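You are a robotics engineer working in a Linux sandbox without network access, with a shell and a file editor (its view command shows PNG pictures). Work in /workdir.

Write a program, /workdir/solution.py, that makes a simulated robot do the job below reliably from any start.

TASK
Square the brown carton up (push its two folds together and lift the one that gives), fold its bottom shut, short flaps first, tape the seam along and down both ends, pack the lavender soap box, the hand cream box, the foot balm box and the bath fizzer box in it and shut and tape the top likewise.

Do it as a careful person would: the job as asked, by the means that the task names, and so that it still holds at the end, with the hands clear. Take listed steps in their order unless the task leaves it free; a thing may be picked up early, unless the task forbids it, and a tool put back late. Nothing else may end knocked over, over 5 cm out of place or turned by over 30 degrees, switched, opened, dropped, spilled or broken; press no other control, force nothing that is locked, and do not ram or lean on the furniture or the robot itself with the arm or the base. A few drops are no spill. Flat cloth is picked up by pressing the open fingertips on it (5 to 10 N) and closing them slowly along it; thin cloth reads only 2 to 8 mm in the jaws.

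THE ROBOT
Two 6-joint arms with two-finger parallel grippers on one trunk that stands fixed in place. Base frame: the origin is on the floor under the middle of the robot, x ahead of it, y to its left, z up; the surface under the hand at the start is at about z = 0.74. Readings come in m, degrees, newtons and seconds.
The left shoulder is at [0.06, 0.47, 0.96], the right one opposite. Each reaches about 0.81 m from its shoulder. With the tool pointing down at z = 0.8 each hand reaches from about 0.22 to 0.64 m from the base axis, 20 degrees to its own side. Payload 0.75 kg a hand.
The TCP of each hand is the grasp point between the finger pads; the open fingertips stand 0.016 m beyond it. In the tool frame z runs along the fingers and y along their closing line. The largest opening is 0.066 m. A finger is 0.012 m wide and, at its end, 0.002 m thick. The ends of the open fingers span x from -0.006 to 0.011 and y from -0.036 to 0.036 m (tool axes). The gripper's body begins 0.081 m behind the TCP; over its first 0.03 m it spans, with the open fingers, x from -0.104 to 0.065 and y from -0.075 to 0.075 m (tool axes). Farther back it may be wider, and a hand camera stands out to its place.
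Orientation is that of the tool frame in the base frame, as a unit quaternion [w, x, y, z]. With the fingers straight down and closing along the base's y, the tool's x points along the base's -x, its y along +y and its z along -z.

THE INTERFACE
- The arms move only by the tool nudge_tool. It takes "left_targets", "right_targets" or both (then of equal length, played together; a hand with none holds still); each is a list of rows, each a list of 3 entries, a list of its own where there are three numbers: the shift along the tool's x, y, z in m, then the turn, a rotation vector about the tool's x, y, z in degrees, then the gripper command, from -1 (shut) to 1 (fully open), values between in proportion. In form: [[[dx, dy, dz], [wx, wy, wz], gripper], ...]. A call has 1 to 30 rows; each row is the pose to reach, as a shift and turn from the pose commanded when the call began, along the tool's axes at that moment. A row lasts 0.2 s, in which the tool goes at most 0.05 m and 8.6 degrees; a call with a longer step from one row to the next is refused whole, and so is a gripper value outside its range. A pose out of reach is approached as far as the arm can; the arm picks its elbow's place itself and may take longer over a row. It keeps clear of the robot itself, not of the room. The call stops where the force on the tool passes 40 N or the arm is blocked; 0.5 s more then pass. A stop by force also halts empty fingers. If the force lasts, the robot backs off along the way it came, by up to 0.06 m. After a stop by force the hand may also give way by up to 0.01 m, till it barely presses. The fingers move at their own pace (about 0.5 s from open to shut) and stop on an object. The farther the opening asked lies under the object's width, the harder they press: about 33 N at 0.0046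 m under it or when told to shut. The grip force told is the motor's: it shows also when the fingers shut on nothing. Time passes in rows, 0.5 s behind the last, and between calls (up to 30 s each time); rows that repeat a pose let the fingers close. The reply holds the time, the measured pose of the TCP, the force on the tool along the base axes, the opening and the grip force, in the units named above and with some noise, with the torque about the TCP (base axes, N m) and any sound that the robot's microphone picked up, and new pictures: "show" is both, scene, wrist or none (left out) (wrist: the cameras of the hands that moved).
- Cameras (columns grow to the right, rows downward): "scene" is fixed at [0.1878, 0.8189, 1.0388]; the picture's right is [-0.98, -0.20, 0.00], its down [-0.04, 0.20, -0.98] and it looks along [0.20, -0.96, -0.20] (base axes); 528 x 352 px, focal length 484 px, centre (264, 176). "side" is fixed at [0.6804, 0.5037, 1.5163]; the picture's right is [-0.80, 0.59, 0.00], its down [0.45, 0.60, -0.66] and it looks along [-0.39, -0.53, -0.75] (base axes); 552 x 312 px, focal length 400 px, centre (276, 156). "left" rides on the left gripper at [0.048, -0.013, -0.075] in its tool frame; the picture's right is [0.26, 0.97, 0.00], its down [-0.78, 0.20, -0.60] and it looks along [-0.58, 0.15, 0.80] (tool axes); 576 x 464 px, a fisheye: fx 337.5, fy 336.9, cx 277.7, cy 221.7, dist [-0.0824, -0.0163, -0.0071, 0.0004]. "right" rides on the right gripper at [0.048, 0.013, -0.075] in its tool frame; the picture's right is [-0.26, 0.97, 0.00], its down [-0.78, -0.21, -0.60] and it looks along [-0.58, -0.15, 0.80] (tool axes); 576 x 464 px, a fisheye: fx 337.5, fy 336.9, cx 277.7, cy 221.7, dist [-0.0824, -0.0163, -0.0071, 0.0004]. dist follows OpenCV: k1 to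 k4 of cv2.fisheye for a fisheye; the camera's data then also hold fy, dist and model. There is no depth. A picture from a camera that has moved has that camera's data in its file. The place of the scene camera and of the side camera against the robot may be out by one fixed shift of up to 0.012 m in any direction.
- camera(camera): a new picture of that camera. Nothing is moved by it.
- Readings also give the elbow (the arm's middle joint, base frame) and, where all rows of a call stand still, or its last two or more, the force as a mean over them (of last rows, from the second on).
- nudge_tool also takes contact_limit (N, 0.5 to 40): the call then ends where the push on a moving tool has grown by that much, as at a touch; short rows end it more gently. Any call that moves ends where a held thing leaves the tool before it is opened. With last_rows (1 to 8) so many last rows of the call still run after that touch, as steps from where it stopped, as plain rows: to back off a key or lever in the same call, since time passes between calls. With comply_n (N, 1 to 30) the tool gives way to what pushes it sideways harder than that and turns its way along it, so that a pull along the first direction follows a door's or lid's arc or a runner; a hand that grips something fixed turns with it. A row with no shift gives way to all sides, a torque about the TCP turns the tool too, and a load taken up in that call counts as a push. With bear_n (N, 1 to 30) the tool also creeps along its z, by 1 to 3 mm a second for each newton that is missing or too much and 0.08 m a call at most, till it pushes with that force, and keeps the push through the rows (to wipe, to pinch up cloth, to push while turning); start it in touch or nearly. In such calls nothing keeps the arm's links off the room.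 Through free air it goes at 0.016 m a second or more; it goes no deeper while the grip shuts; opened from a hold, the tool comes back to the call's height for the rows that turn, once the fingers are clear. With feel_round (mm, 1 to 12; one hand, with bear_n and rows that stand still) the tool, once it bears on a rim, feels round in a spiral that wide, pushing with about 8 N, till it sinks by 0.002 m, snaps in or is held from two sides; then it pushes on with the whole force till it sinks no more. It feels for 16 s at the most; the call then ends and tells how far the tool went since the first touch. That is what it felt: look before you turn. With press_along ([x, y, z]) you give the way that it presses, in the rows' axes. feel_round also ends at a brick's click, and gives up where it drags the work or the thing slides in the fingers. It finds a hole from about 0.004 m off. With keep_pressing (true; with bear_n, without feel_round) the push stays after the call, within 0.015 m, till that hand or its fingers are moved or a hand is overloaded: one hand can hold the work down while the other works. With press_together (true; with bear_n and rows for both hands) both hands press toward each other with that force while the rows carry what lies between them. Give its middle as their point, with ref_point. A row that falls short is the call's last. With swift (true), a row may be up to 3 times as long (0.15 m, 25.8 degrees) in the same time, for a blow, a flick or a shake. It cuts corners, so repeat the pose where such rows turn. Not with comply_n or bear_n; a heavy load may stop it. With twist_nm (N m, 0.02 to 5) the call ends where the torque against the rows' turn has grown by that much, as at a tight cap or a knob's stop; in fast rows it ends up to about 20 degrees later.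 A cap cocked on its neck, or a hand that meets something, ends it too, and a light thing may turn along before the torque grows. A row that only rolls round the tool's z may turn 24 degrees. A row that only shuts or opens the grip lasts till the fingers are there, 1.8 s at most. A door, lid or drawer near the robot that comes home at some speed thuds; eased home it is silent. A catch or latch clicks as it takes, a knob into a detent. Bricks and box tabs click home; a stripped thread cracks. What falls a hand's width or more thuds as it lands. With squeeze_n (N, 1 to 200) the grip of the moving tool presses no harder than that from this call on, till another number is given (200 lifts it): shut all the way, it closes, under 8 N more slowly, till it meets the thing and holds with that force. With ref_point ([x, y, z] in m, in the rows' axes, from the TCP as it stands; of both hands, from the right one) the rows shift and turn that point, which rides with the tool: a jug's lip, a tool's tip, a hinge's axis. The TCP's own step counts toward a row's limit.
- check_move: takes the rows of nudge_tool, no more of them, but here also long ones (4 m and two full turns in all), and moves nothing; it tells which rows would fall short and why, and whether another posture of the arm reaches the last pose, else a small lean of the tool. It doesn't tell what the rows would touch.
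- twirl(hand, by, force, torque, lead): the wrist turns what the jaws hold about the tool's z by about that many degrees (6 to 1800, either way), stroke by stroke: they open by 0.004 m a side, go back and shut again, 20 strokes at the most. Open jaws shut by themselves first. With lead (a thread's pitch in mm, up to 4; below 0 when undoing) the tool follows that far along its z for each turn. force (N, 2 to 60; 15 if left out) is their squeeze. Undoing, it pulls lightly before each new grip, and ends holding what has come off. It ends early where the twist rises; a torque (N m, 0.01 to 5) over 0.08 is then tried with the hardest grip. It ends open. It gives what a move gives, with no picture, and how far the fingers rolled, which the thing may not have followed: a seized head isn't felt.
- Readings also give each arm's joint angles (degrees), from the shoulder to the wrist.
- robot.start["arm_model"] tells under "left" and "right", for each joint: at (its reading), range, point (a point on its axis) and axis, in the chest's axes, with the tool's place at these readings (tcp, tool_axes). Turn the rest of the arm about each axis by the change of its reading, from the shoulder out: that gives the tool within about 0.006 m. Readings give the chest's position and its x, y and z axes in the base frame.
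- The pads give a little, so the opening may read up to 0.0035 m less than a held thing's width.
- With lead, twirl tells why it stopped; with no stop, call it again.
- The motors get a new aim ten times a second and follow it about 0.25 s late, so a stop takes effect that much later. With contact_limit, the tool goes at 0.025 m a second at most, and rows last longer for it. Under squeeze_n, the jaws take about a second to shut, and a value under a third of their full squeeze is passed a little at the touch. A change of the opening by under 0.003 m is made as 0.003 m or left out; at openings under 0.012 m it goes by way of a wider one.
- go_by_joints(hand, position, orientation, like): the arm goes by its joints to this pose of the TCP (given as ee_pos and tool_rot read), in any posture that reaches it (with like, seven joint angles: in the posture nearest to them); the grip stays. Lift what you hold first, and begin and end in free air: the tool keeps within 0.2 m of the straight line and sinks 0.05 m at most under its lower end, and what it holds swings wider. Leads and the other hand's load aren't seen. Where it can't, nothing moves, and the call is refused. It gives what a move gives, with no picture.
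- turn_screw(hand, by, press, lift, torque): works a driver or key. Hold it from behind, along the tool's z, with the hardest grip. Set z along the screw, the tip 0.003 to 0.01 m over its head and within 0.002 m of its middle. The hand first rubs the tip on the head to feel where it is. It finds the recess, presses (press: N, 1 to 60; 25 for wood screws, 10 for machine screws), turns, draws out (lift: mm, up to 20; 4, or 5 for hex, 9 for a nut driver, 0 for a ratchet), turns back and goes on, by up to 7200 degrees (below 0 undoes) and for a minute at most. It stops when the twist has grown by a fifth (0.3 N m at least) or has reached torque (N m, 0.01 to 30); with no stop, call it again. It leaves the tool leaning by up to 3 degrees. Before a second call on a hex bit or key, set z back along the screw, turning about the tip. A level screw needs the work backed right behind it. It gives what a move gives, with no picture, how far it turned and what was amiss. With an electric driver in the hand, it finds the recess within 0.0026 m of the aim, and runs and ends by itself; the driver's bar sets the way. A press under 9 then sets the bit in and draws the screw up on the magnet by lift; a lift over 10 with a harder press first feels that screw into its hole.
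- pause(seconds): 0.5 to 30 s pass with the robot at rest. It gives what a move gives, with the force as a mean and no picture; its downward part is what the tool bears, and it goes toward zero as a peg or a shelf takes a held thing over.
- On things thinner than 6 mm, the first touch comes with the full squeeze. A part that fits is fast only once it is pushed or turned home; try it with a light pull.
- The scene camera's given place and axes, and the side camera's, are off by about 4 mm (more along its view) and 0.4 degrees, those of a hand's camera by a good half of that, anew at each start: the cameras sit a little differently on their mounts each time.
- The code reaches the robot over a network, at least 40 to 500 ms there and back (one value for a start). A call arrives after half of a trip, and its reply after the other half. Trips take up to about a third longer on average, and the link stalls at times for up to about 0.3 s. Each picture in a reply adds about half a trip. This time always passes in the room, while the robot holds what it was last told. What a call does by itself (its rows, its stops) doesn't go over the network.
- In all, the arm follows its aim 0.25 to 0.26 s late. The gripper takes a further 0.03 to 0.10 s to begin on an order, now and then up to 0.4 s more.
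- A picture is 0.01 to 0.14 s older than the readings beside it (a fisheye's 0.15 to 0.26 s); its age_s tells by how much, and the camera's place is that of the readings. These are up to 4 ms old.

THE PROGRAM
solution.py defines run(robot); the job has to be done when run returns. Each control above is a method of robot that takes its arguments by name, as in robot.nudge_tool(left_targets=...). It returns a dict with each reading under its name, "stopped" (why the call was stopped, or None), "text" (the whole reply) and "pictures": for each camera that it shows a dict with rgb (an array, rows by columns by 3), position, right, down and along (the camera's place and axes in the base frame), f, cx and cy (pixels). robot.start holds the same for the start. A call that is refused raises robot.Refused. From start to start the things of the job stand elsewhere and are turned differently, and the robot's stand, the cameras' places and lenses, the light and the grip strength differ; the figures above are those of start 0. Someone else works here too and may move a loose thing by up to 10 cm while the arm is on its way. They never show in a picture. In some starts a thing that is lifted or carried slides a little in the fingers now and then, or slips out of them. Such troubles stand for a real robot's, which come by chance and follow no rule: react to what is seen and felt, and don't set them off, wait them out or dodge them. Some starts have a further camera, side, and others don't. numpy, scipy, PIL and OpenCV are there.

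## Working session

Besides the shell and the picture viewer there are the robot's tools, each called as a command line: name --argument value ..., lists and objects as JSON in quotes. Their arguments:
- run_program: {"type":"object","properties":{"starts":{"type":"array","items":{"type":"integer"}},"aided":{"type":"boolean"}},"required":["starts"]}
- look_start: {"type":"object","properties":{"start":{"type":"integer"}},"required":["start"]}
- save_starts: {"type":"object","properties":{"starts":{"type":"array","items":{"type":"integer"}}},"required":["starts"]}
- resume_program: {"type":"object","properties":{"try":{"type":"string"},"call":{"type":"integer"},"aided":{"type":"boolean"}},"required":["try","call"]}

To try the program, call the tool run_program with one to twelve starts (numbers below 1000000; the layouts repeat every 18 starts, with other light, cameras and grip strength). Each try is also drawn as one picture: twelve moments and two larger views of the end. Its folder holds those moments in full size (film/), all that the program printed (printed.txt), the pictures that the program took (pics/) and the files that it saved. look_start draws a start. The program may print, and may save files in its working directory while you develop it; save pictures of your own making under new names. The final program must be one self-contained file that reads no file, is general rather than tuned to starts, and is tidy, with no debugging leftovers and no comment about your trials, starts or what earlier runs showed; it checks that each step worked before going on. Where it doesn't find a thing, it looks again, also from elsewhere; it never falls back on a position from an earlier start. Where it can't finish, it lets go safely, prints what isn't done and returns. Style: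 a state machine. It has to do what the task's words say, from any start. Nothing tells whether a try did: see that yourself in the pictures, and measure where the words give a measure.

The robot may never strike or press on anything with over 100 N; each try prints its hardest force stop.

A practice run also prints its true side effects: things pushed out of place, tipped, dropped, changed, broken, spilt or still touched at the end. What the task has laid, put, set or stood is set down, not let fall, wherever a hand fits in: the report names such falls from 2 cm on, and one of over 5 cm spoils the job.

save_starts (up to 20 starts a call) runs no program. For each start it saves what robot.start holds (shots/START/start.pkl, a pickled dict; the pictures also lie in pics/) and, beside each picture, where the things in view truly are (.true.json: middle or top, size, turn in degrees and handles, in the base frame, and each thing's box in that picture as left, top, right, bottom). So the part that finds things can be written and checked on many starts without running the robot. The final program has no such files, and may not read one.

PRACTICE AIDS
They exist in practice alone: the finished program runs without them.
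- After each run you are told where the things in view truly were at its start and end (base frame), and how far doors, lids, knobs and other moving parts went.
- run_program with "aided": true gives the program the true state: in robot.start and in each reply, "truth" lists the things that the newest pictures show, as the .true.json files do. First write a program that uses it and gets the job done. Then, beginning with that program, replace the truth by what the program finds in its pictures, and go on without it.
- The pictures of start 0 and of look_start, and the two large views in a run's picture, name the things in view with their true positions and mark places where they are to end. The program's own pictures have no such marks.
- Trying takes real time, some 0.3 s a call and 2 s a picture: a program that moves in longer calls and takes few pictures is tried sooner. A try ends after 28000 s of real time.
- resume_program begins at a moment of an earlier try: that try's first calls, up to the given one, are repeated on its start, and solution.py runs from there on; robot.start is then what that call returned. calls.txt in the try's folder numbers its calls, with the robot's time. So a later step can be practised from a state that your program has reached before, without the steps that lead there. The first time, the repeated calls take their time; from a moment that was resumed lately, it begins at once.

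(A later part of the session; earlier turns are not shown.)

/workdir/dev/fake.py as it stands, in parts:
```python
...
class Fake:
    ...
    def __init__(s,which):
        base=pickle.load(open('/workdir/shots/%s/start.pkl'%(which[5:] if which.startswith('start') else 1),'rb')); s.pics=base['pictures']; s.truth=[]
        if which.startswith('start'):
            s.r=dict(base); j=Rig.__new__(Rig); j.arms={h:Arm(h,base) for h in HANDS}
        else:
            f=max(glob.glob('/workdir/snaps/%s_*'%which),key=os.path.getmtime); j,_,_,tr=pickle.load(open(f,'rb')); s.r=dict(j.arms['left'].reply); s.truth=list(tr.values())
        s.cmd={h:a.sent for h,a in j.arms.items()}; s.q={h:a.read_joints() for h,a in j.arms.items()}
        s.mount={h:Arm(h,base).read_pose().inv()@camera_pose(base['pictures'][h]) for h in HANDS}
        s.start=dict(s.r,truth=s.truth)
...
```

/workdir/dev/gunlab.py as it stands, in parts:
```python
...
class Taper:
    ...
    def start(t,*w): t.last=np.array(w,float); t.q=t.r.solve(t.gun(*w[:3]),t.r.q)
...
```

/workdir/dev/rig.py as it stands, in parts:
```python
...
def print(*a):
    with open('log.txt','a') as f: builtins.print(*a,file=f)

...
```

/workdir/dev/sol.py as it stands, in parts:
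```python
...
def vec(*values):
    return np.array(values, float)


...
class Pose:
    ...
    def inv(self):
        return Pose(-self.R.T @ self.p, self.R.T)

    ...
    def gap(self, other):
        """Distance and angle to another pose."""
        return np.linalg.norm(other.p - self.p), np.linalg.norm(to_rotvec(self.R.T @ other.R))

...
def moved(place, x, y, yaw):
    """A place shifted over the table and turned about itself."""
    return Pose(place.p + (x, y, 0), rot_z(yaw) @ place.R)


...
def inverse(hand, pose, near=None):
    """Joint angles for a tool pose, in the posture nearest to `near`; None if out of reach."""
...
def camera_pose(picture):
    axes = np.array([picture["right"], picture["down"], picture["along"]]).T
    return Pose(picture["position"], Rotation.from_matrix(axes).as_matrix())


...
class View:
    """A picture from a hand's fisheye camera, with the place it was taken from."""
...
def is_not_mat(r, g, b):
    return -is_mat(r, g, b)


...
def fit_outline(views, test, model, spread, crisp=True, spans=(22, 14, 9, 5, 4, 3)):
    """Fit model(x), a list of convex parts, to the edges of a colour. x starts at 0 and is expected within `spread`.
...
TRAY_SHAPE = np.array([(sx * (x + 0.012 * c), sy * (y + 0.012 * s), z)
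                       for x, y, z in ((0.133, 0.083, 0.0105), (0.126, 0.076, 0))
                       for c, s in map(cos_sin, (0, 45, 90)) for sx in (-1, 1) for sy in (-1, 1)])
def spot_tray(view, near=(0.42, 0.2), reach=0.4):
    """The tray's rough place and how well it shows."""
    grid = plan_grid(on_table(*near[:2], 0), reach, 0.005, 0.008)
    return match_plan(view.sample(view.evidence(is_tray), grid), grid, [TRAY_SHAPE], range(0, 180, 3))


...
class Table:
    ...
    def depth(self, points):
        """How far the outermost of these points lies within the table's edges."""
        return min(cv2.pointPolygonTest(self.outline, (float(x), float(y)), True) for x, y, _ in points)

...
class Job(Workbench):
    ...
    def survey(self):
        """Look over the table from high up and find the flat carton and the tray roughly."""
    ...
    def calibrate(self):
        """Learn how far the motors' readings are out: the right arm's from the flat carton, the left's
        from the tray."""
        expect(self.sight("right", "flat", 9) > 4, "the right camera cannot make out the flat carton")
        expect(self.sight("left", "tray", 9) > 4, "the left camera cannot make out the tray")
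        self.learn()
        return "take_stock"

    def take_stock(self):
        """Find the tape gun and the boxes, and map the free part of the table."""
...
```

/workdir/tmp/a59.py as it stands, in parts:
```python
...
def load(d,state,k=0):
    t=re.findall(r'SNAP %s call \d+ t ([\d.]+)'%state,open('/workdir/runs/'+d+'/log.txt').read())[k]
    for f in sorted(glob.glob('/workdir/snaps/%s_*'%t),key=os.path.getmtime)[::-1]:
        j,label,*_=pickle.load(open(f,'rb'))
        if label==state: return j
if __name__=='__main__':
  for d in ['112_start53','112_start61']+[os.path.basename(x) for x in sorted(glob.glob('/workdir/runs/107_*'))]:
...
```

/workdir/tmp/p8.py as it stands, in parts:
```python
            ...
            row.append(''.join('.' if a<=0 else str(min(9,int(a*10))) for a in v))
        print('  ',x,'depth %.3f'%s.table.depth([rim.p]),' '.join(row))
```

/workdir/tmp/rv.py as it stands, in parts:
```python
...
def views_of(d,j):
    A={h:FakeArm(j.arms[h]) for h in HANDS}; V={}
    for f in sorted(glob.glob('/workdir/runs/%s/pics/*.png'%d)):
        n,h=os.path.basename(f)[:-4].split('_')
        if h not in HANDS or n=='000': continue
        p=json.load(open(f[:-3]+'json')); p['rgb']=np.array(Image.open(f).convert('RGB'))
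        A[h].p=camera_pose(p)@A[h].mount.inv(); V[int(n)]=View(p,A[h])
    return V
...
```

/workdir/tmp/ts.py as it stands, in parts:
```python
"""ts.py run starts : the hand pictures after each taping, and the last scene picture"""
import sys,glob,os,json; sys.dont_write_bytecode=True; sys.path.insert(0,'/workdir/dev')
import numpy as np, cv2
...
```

View /tmp/m.png

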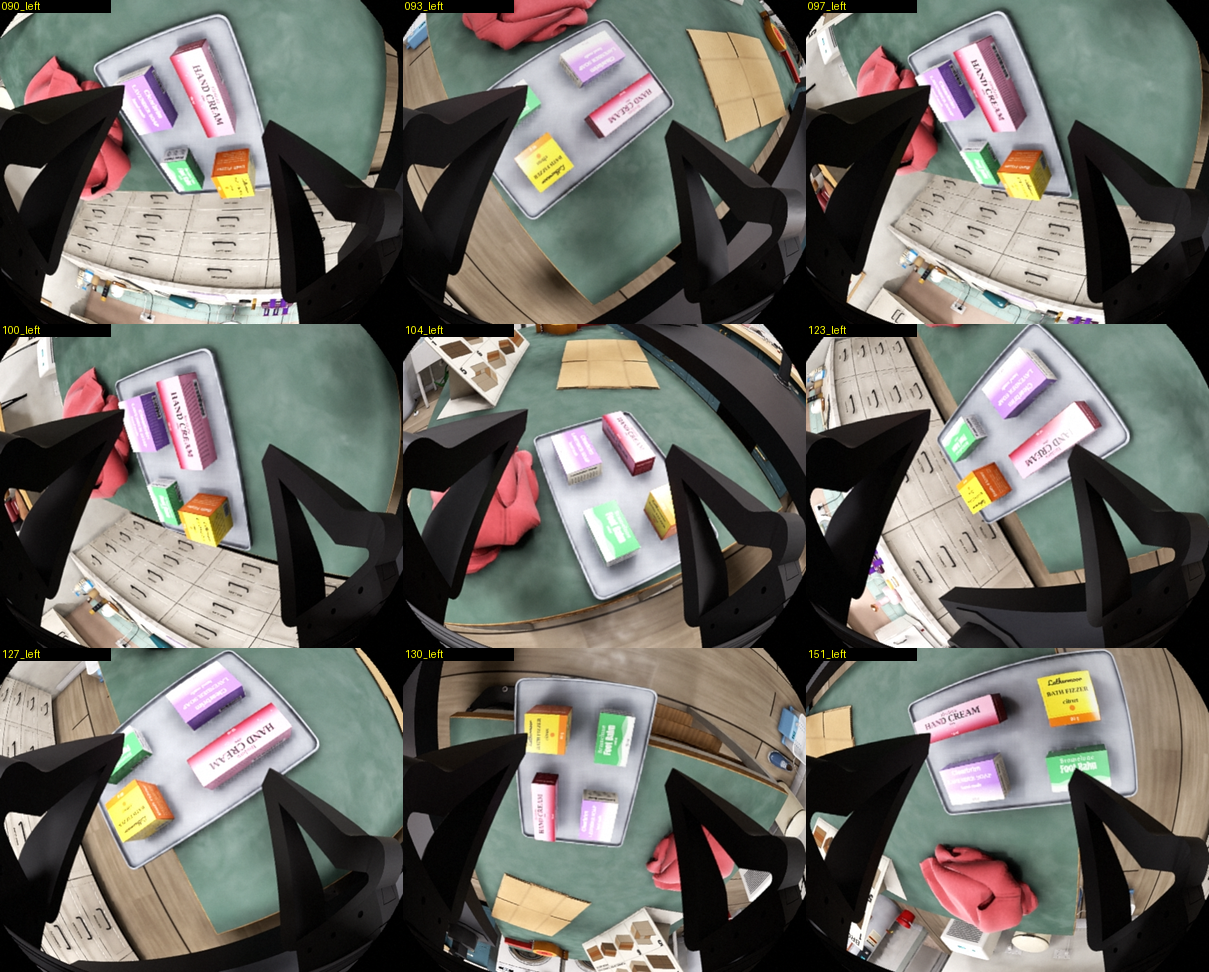

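save_starts --starts '[53,54,55,56,57,58,59,60,61,62,63,64,65,66,67,68,69,70,71,89]'

```text
shots/53: start.pkl, pics/000_scene.true.json, pics/000_right.true.json, pics/000_left.true.json, pics/000_side.true.json
shots/54: start.pkl, pics/000_scene.true.json, pics/000_right.true.json, pics/000_left.true.json, pics/000_side.true.json
shots/55: start.pkl, pics/000_scene.true.json, pics/000_right.true.json, pics/000_left.true.json, pics/000_side.true.json
shots/56: start.pkl, pics/000_scene.true.json, pics/000_right.true.json, pics/000_left.true.json, pics/000_side.true.json
shots/57: start.pkl, pics/000_scene.true.json, pics/000_right.true.json, pics/000_left.true.json, pics/000_side.true.json
shots/58: start.pkl, pics/000_scene.true.json, pics/000_right.true.json, pics/000_left.true.json, pics/000_side.true.json
shots/59: start.pkl, pics/000_scene.true.json, pics/000_right.true.json, pics/000_left.true.json, pics/000_side.true.json
shots/60: start.pkl, pics/000_scene.true.json, pics/000_right.true.json, pics/000_left.true.json, pics/000_side.true.json
shots/61: start.pkl, pics/000_scene.true.json, pics/000_right.true.json, pics/000_left.true.json, pics/000_side.true.json
shots/62: start.pkl, pics/000_scene.true.json, pics/000_right.true.json, pics/000_left.true.json, pics/000_side.true.json
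shots/63: start.pkl, pics/000_scene.true.json, pics/000_right.true.json, pics/000_left.true.json, pics/000_side.true.json
shots/64: start.pkl, pics/000_scene.true.json, pics/000_right.true.json, pics/000_left.true.json, pics/000_side.true.json
shots/65: start.pkl, pics/000_scene.true.json, pics/000_right.true.json, pics/000_left.true.json, pics/000_side.true.json
shots/66: start.pkl, pics/000_scene.true.json, pics/000_right.true.json, pics/000_left.true.json, pics/000_side.true.json
shots/67: start.pkl, pics/000_scene.true.json, pics/000_right.true.json, pics/000_left.true.json, pics/000_side.true.json
shots/68: start.pkl, pics/000_scene.true.json, pics/000_right.true.json, pics/000_left.true.json, pics/000_side.true.json
shots/69: start.pkl, pics/000_scene.true.json, pics/000_right.true.json, pics/000_left.true.json, pics/000_side.true.json
shots/70: start.pkl, pics/000_scene.true.json, pics/000_right.true.json, pics/000_left.true.json, pics/000_side.true.json
shots/71: start.pkl, pics/000_scene.true.json, pics/000_right.true.json, pics/000_left.true.json, pics/000_side.true.json
shots/89: start.pkl, pics/000_scene.true.json, pics/000_right.true.json, pics/000_left.true.json, pics/000_side.true.json
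```

```bash
cd /workdir/tmp && cat > rp.py <<'EOF'
"""replay the perception of an unaided try from its pictures: J=replay('114_start68')"""
import sys,glob,pickle,json,os; sys.dont_write_bytecode=True; sys.path.insert(0,'/workdir/dev')
import sol
from sol import *
from PIL import Image
np.set_printoptions(precision=3,suppress=True,linewidth=170)
class FakeArm:
    def __init__(s,arm,p): s.hand,s.errors,s.gains,s.width,s.p=arm.hand,arm.errors,arm.gains,.066,camera_pose(p)@arm.lens.mount.inv()
    def read_pose(s): return s.p
    def read_joints(s): return inverse(s.hand,s.p,None)
class Rb: pass
class Replay(Job):
    def view(s,f):
        h=f[:-4].split('_')[-1]; p=json.load(open(f[:-3]+'json')); p['rgb']=np.array(Image.open(f).convert('RGB'))
        a=FakeArm(s.arms[h],p); v=View(p,a); s.arms[h].gains=a.gains; v.n=int(os.path.basename(f).split('_')[0]); return v
    def look(s,hand):
        f=s.files.pop(0); assert hand in f,(hand,f); return s.view(f)
    def move(s,*a,**k): pass
    travel=park=grip=move
    def inspect(s,hand,points,count=1): return [s.look(hand) for _ in range(count)]
def replay(d):
    c='/tmp/rp_%s.pkl'%d
    if os.path.exists(c): return pickle.load(open(c,'rb'))
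    r=Rb(); r.start=pickle.load(open('/workdir/shots/%s/start.pkl'%d.split('start')[1],'rb')); J=Replay(r)
    J.files=[f for f in sorted(glob.glob('/workdir/runs/%s/pics/*.png'%d),key=lambda f:int(os.path.basename(f).split('_')[0])) if '/000_' not in f]
    tt,vp=sol.telling_tour,sol.viewing_postures; sol.telling_tour=lambda s,p,n:[0]*n; sol.viewing_postures=lambda *a:[]
    J.survey(); J.calibrate(); J.take_stock(); sol.telling_tour,sol.viewing_postures=tt,vp
    pickle.dump(J,open(c,'wb')); return J
EOF
cat > a62.py <<'EOF'
from rp import *
from multiprocessing import Pool
def is_rim(r,g,b): return np.minimum(is_not_mat(r,g,b),(0.04-(r-b))/0.03)
def one(d):
  try:
    J=replay(d); o=d+' depth %.3f'%J.table.depth([J.tray.p])
    sets=[J.files[:3]] if all('left' in f for f in J.files[:3]) else []
    if '68' in d: sets+=[J.files[5:8],J.files[10:13],J.files[-2:]]
    elif '69' not in d and '53' not in d: sets+=[s for s in (J.files[-4:-2],J.files[-2:]) if all('left' in f for f in s)]
    for fs in sets:
        views=[J.view(f) for f in fs]
        guess,sc=max((spot_tray(view,J.tray.p,.3) for view in views),key=lambda f:f[1]); o+=' | spot %.2f'%sc; P=[]
        for test in (is_not_mat,is_rim):
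            x,share,n=fit_outline(views,test,lambda x:[moved(guess,*x)@TRAY_SHAPE],vec(.02,.02,6),crisp=False); o+=' %.2f'%share; P.append(moved(guess,*x))
        o+=' d%.1f dep %.0f'%(1e3*P[0].gap(P[1])[0],1e3*J.table.depth([P[0].p]))
    return o
  except Exception as e: return d+' '+repr(e)
if __name__=='__main__':
    D=[os.path.basename(x) for x in sorted(glob.glob('/workdir/runs/11[14]_*'))]
    with Pool(4) as p: print('\n'.join(p.map(one,D)))
EOF
nproc; time python3 a62.py; cat ../src/45_table.py
```

```text
2
111_start53 depth 0.209 | spot 0.57 0.44 0.49 d0.1 dep 99
111_start54 depth 0.193 | spot 0.52 0.70 0.84 d0.2 dep 98 | spot 0.75 0.70 0.83 d0.2 dep 99 | spot 0.70 0.98 0.98 d0.0 dep 194
111_start55 depth 0.189 | spot 0.54 0.74 0.77 d0.1 dep 153 | spot 0.67 0.83 0.94 d0.1 dep 152 | spot 0.72 0.94 0.94 d0.0 dep 187
111_start56 depth 0.196 | spot 0.56 0.54 0.81 d0.2 dep 84 | spot 0.64 0.67 0.99 d0.8 dep 84 | spot 0.75 0.95 0.95 d0.0 dep 188
111_start57 depth 0.159 | spot 0.55 0.61 0.94 d0.9 dep 103 | spot 0.64 0.75 0.94 d3.2 dep 108 | spot 0.69 1.00 1.00 d0.0 dep 156
111_start58 depth 0.214 | spot 0.56 0.86 0.92 d0.1 dep 157 | spot 0.63 0.97 0.99 d0.0 dep 156 | spot 0.72 1.00 1.00 d0.0 dep 214
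111_start59 depth 0.201 | spot 0.56 0.74 0.83 d0.1 dep 133 | spot 0.65 0.86 0.99 d0.1 dep 132 | spot 0.77 0.99 0.99 d0.0 dep 197
111_start60 AssertionError(('left', '/workdir/runs/111_start60/pics/065_right.png'))
111_start61 depth 0.176 | spot 0.52 0.66 0.76 d0.1 dep 106 | spot 0.73 0.80 0.90 d0.4 dep 106 | spot 0.71 0.93 0.93 d0.0 dep 180
111_start64 depth 0.224 | spot 0.62 0.99 0.99 d0.0 dep 140 | spot 0.65 0.90 0.97 d0.0 dep 221
114_start62 depth 0.183 | spot 0.67 0.58 0.82 d0.6 dep 83 | spot 0.67 0.65 0.96 d0.5 dep 82 | spot 0.75 0.99 0.99 d0.0 dep 168
114_start63 AssertionError(('left', '/workdir/runs/114_start63/pics/065_right.png'))
114_start65 AssertionError(('right', '/workdir/runs/114_start65/pics/064_left.png'))
114_start66 depth 0.149 | spot 0.60 0.72 0.96 d0.1 dep 93 | spot 0.72 0.72 0.99 d0.4 dep 94 | spot 0.75 0.93 0.96 d0.0 dep 150
114_start67 AssertionError(('left', '/workdir/runs/114_start67/pics/063_right.png'))
114_start68 depth 0.161 | spot 0.50 0.48 0.66 d1.2 dep 73 | spot 0.53 0.41 0.59 d0.5 dep 72 | spot 0.51 0.55 0.72 d0.3 dep 70 | spot 0.57 0.57 0.70 d0.3 dep 71
114_start69 depth 0.184
114_start70 depth 0.077 | spot 0.53 0.56 0.91 d0.1 dep 81 | spot 0.67 0.69 1.00 d0.4 dep 82 | spot 0.72 0.92 0.95 d0.1 dep 79
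114_start71 depth 0.206 | spot 0.57 0.74 0.76 d0.1 dep 102 | spot 0.65 0.81 1.00 d0.1 dep 99 | spot 0.75 0.98 0.98 d0.0 dep 210
114_start89 depth 0.205 | spot 0.54 0.79 0.88 d0.1 dep 124 | spot 0.68 0.90 1.00 d0.1 dep 122 | spot 0.70 0.73 0.72 d0.0 dep 207


# --------------------------------------------------------------- the table

CLUTTER_HEIGHT = 0.28


class Table:
    """What the pictures show of the table: its outline, and the line behind which other things stand on it."""

    def __init__(self, views, footprints):
        xs, self.ys = np.arange(0.1, 0.9, 0.005), np.arange(-0.95, 0.8, 0.005)
        x, y = np.meshgrid(xs, self.ys)
        grid, votes, looks = np.stack([x, y, np.full_like(x, TABLE)], -1), 0, 0
        for view in views:
            steep = unit(view.pose.p - grid)[..., 2] > 0.45
            votes = votes + steep * (view.sample(view.evidence(is_surely_mat), grid) > 0.6)
            looks = looks + steep * view.sample(view.clear, grid).astype(int)
        free = cv2.morphologyEx((votes > looks // 8).astype(np.uint8), cv2.MORPH_OPEN, np.ones((3, 3)))
        _, labels, sizes, _ = cv2.connectedComponentsWithStats(free)
        free &= sizes[labels, cv2.CC_STAT_AREA] > 1200
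        if not free.any():
            raise Trouble("the table does not show in the pictures")
        self.outline = cv2.convexHull(grid[free > 0][:, :2].astype(np.float32))
        for corners in footprints:
            hull = cv2.convexHull(np.round((corners[:, :2] - grid[0, 0, :2]) / 0.005).astype(np.int32))
            cv2.fillConvexPoly(free, hull, 1)
            cv2.polylines(free, [hull], True, 1, 4)
        low, high = self.outline[:, 0].min(0), self.outline[:, 0].max(0)
        taken = (free == 0) & (x > low[0] + 0.15) & (y > low[1]) & (y < high[1]) & (looks > 1)
        taken = cv2.morphologyEx(taken.astype(np.uint8), cv2.MORPH_OPEN, np.ones((13, 13)))
        far = np.where(taken.any(1), xs[taken.argmax(1)], xs[-1])
        self.far = (far + 2 * np.abs(self.ys[:, None] - self.ys)).min(1)

    def depth(self, points):
        """How far the outermost of these points lies within the table's edges."""
        return min(cv2.pointPolygonTest(self.outline, (float(x), float(y)), True) for x, y, _ in points)

    def distance(self, points):
        """The least distance to the things at the back, which are taken to lean away like the leaflet."""
        x, y, z = (points - (0, 0, TABLE)).T
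        return np.maximum(0.89 * (np.interp(y, self.ys, self.far) + 0.5 * z - x), z - CLUTTER_HEIGHT).min()
real	2m14.248s
user	4m11.262s
sys	0m4.909s
```

```bash
cd /workdir && ls src && wc -l src/*.py && diff dev/sol.py solution.py && echo same && grep -n "def find_tray" -A60 src/40_flat.py
```

```text
10_geometry.py
20_motion.py
25_space.py
30_camera.py
40_flat.py
45_table.py
50_views.py
60_carton.py
61_touches.py
62_boxes.py
65_gun.py
70_bench.py
80_job.py
   188 src/10_geometry.py
   271 src/20_motion.py
   172 src/25_space.py
   246 src/30_camera.py
   101 src/40_flat.py
    42 src/45_table.py
    93 src/50_views.py
   155 src/60_carton.py
   195 src/61_touches.py
   124 src/62_boxes.py
   363 src/65_gun.py
   491 src/70_bench.py
   585 src/80_job.py
  3026 total
same
```

```bash
cd /workdir && cat tmp/a62.py && cat tmp/rp.py
```

```text
from rp import *
from multiprocessing import Pool
def is_rim(r,g,b): return np.minimum(is_not_mat(r,g,b),(0.04-(r-b))/0.03)
def one(d):
  try:
    J=replay(d); o=d+' depth %.3f'%J.table.depth([J.tray.p])
    sets=[J.files[:3]] if all('left' in f for f in J.files[:3]) else []
    if '68' in d: sets+=[J.files[5:8],J.files[10:13],J.files[-2:]]
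    elif '69' not in d and '53' not in d: sets+=[s for s in (J.files[-4:-2],J.files[-2:]) if all('left' in f for f in s)]
    for fs in sets:
        views=[J.view(f) for f in fs]
        guess,sc=max((spot_tray(view,J.tray.p,.3) for view in views),key=lambda f:f[1]); o+=' | spot %.2f'%sc; P=[]
        for test in (is_not_mat,is_rim):
            x,share,n=fit_outline(views,test,lambda x:[moved(guess,*x)@TRAY_SHAPE],vec(.02,.02,6),crisp=False); o+=' %.2f'%share; P.append(moved(guess,*x))
        o+=' d%.1f dep %.0f'%(1e3*P[0].gap(P[1])[0],1e3*J.table.depth([P[0].p]))
    return o
  except Exception as e: return d+' '+repr(e)
if __name__=='__main__':
    D=[os.path.basename(x) for x in sorted(glob.glob('/workdir/runs/11[14]_*'))]
    with Pool(4) as p: print('\n'.join(p.map(one,D)))
"""replay the perception of an unaided try from its pictures: J=replay('114_start68')"""
import sys,glob,pickle,json,os; sys.dont_write_bytecode=True; sys.path.insert(0,'/workdir/dev')
import sol
from sol import *
from PIL import Image
np.set_printoptions(precision=3,suppress=True,linewidth=170)
class FakeArm:
    def __init__(s,arm,p): s.hand,s.errors,s.gains,s.width,s.p=arm.hand,arm.errors,arm.gains,.066,camera_pose(p)@arm.lens.mount.inv()
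    def read_pose(s): return s.p
    def read_joints(s): return inverse(s.hand,s.p,None)
class Rb: pass
class Replay(Job):
    def view(s,f):
        h=f[:-4].split('_')[-1]; p=json.load(open(f[:-3]+'json')); p['rgb']=np.array(Image.open(f).convert('RGB'))
        a=FakeArm(s.arms[h],p); v=View(p,a); s.arms[h].gains=a.gains; v.n=int(os.path.basename(f).split('_')[0]); return v
    def look(s,hand):
        f=s.files.pop(0); assert hand in f,(hand,f); return s.view(f)
    def move(s,*a,**k): pass
    travel=park=grip=move
    def inspect(s,hand,points,count=1): return [s.look(hand) for _ in range(count)]
def replay(d):
    c='/tmp/rp_%s.pkl'%d
    if os.path.exists(c): return pickle.load(open(c,'rb'))
    r=Rb(); r.start=pickle.load(open('/workdir/shots/%s/start.pkl'%d.split('start')[1],'rb')); J=Replay(r)
    J.files=[f for f in sorted(glob.glob('/workdir/runs/%s/pics/*.png'%d),key=lambda f:int(os.path.basename(f).split('_')[0])) if '/000_' not in f]
    tt,vp=sol.telling_tour,sol.viewing_postures; sol.telling_tour=lambda s,p,n:[0]*n; sol.viewing_postures=lambda *a:[]
    J.survey(); J.calibrate(); J.take_stock(); sol.telling_tour,sol.viewing_postures=tt,vp
    pickle.dump(J,open(c,'wb')); return J
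```

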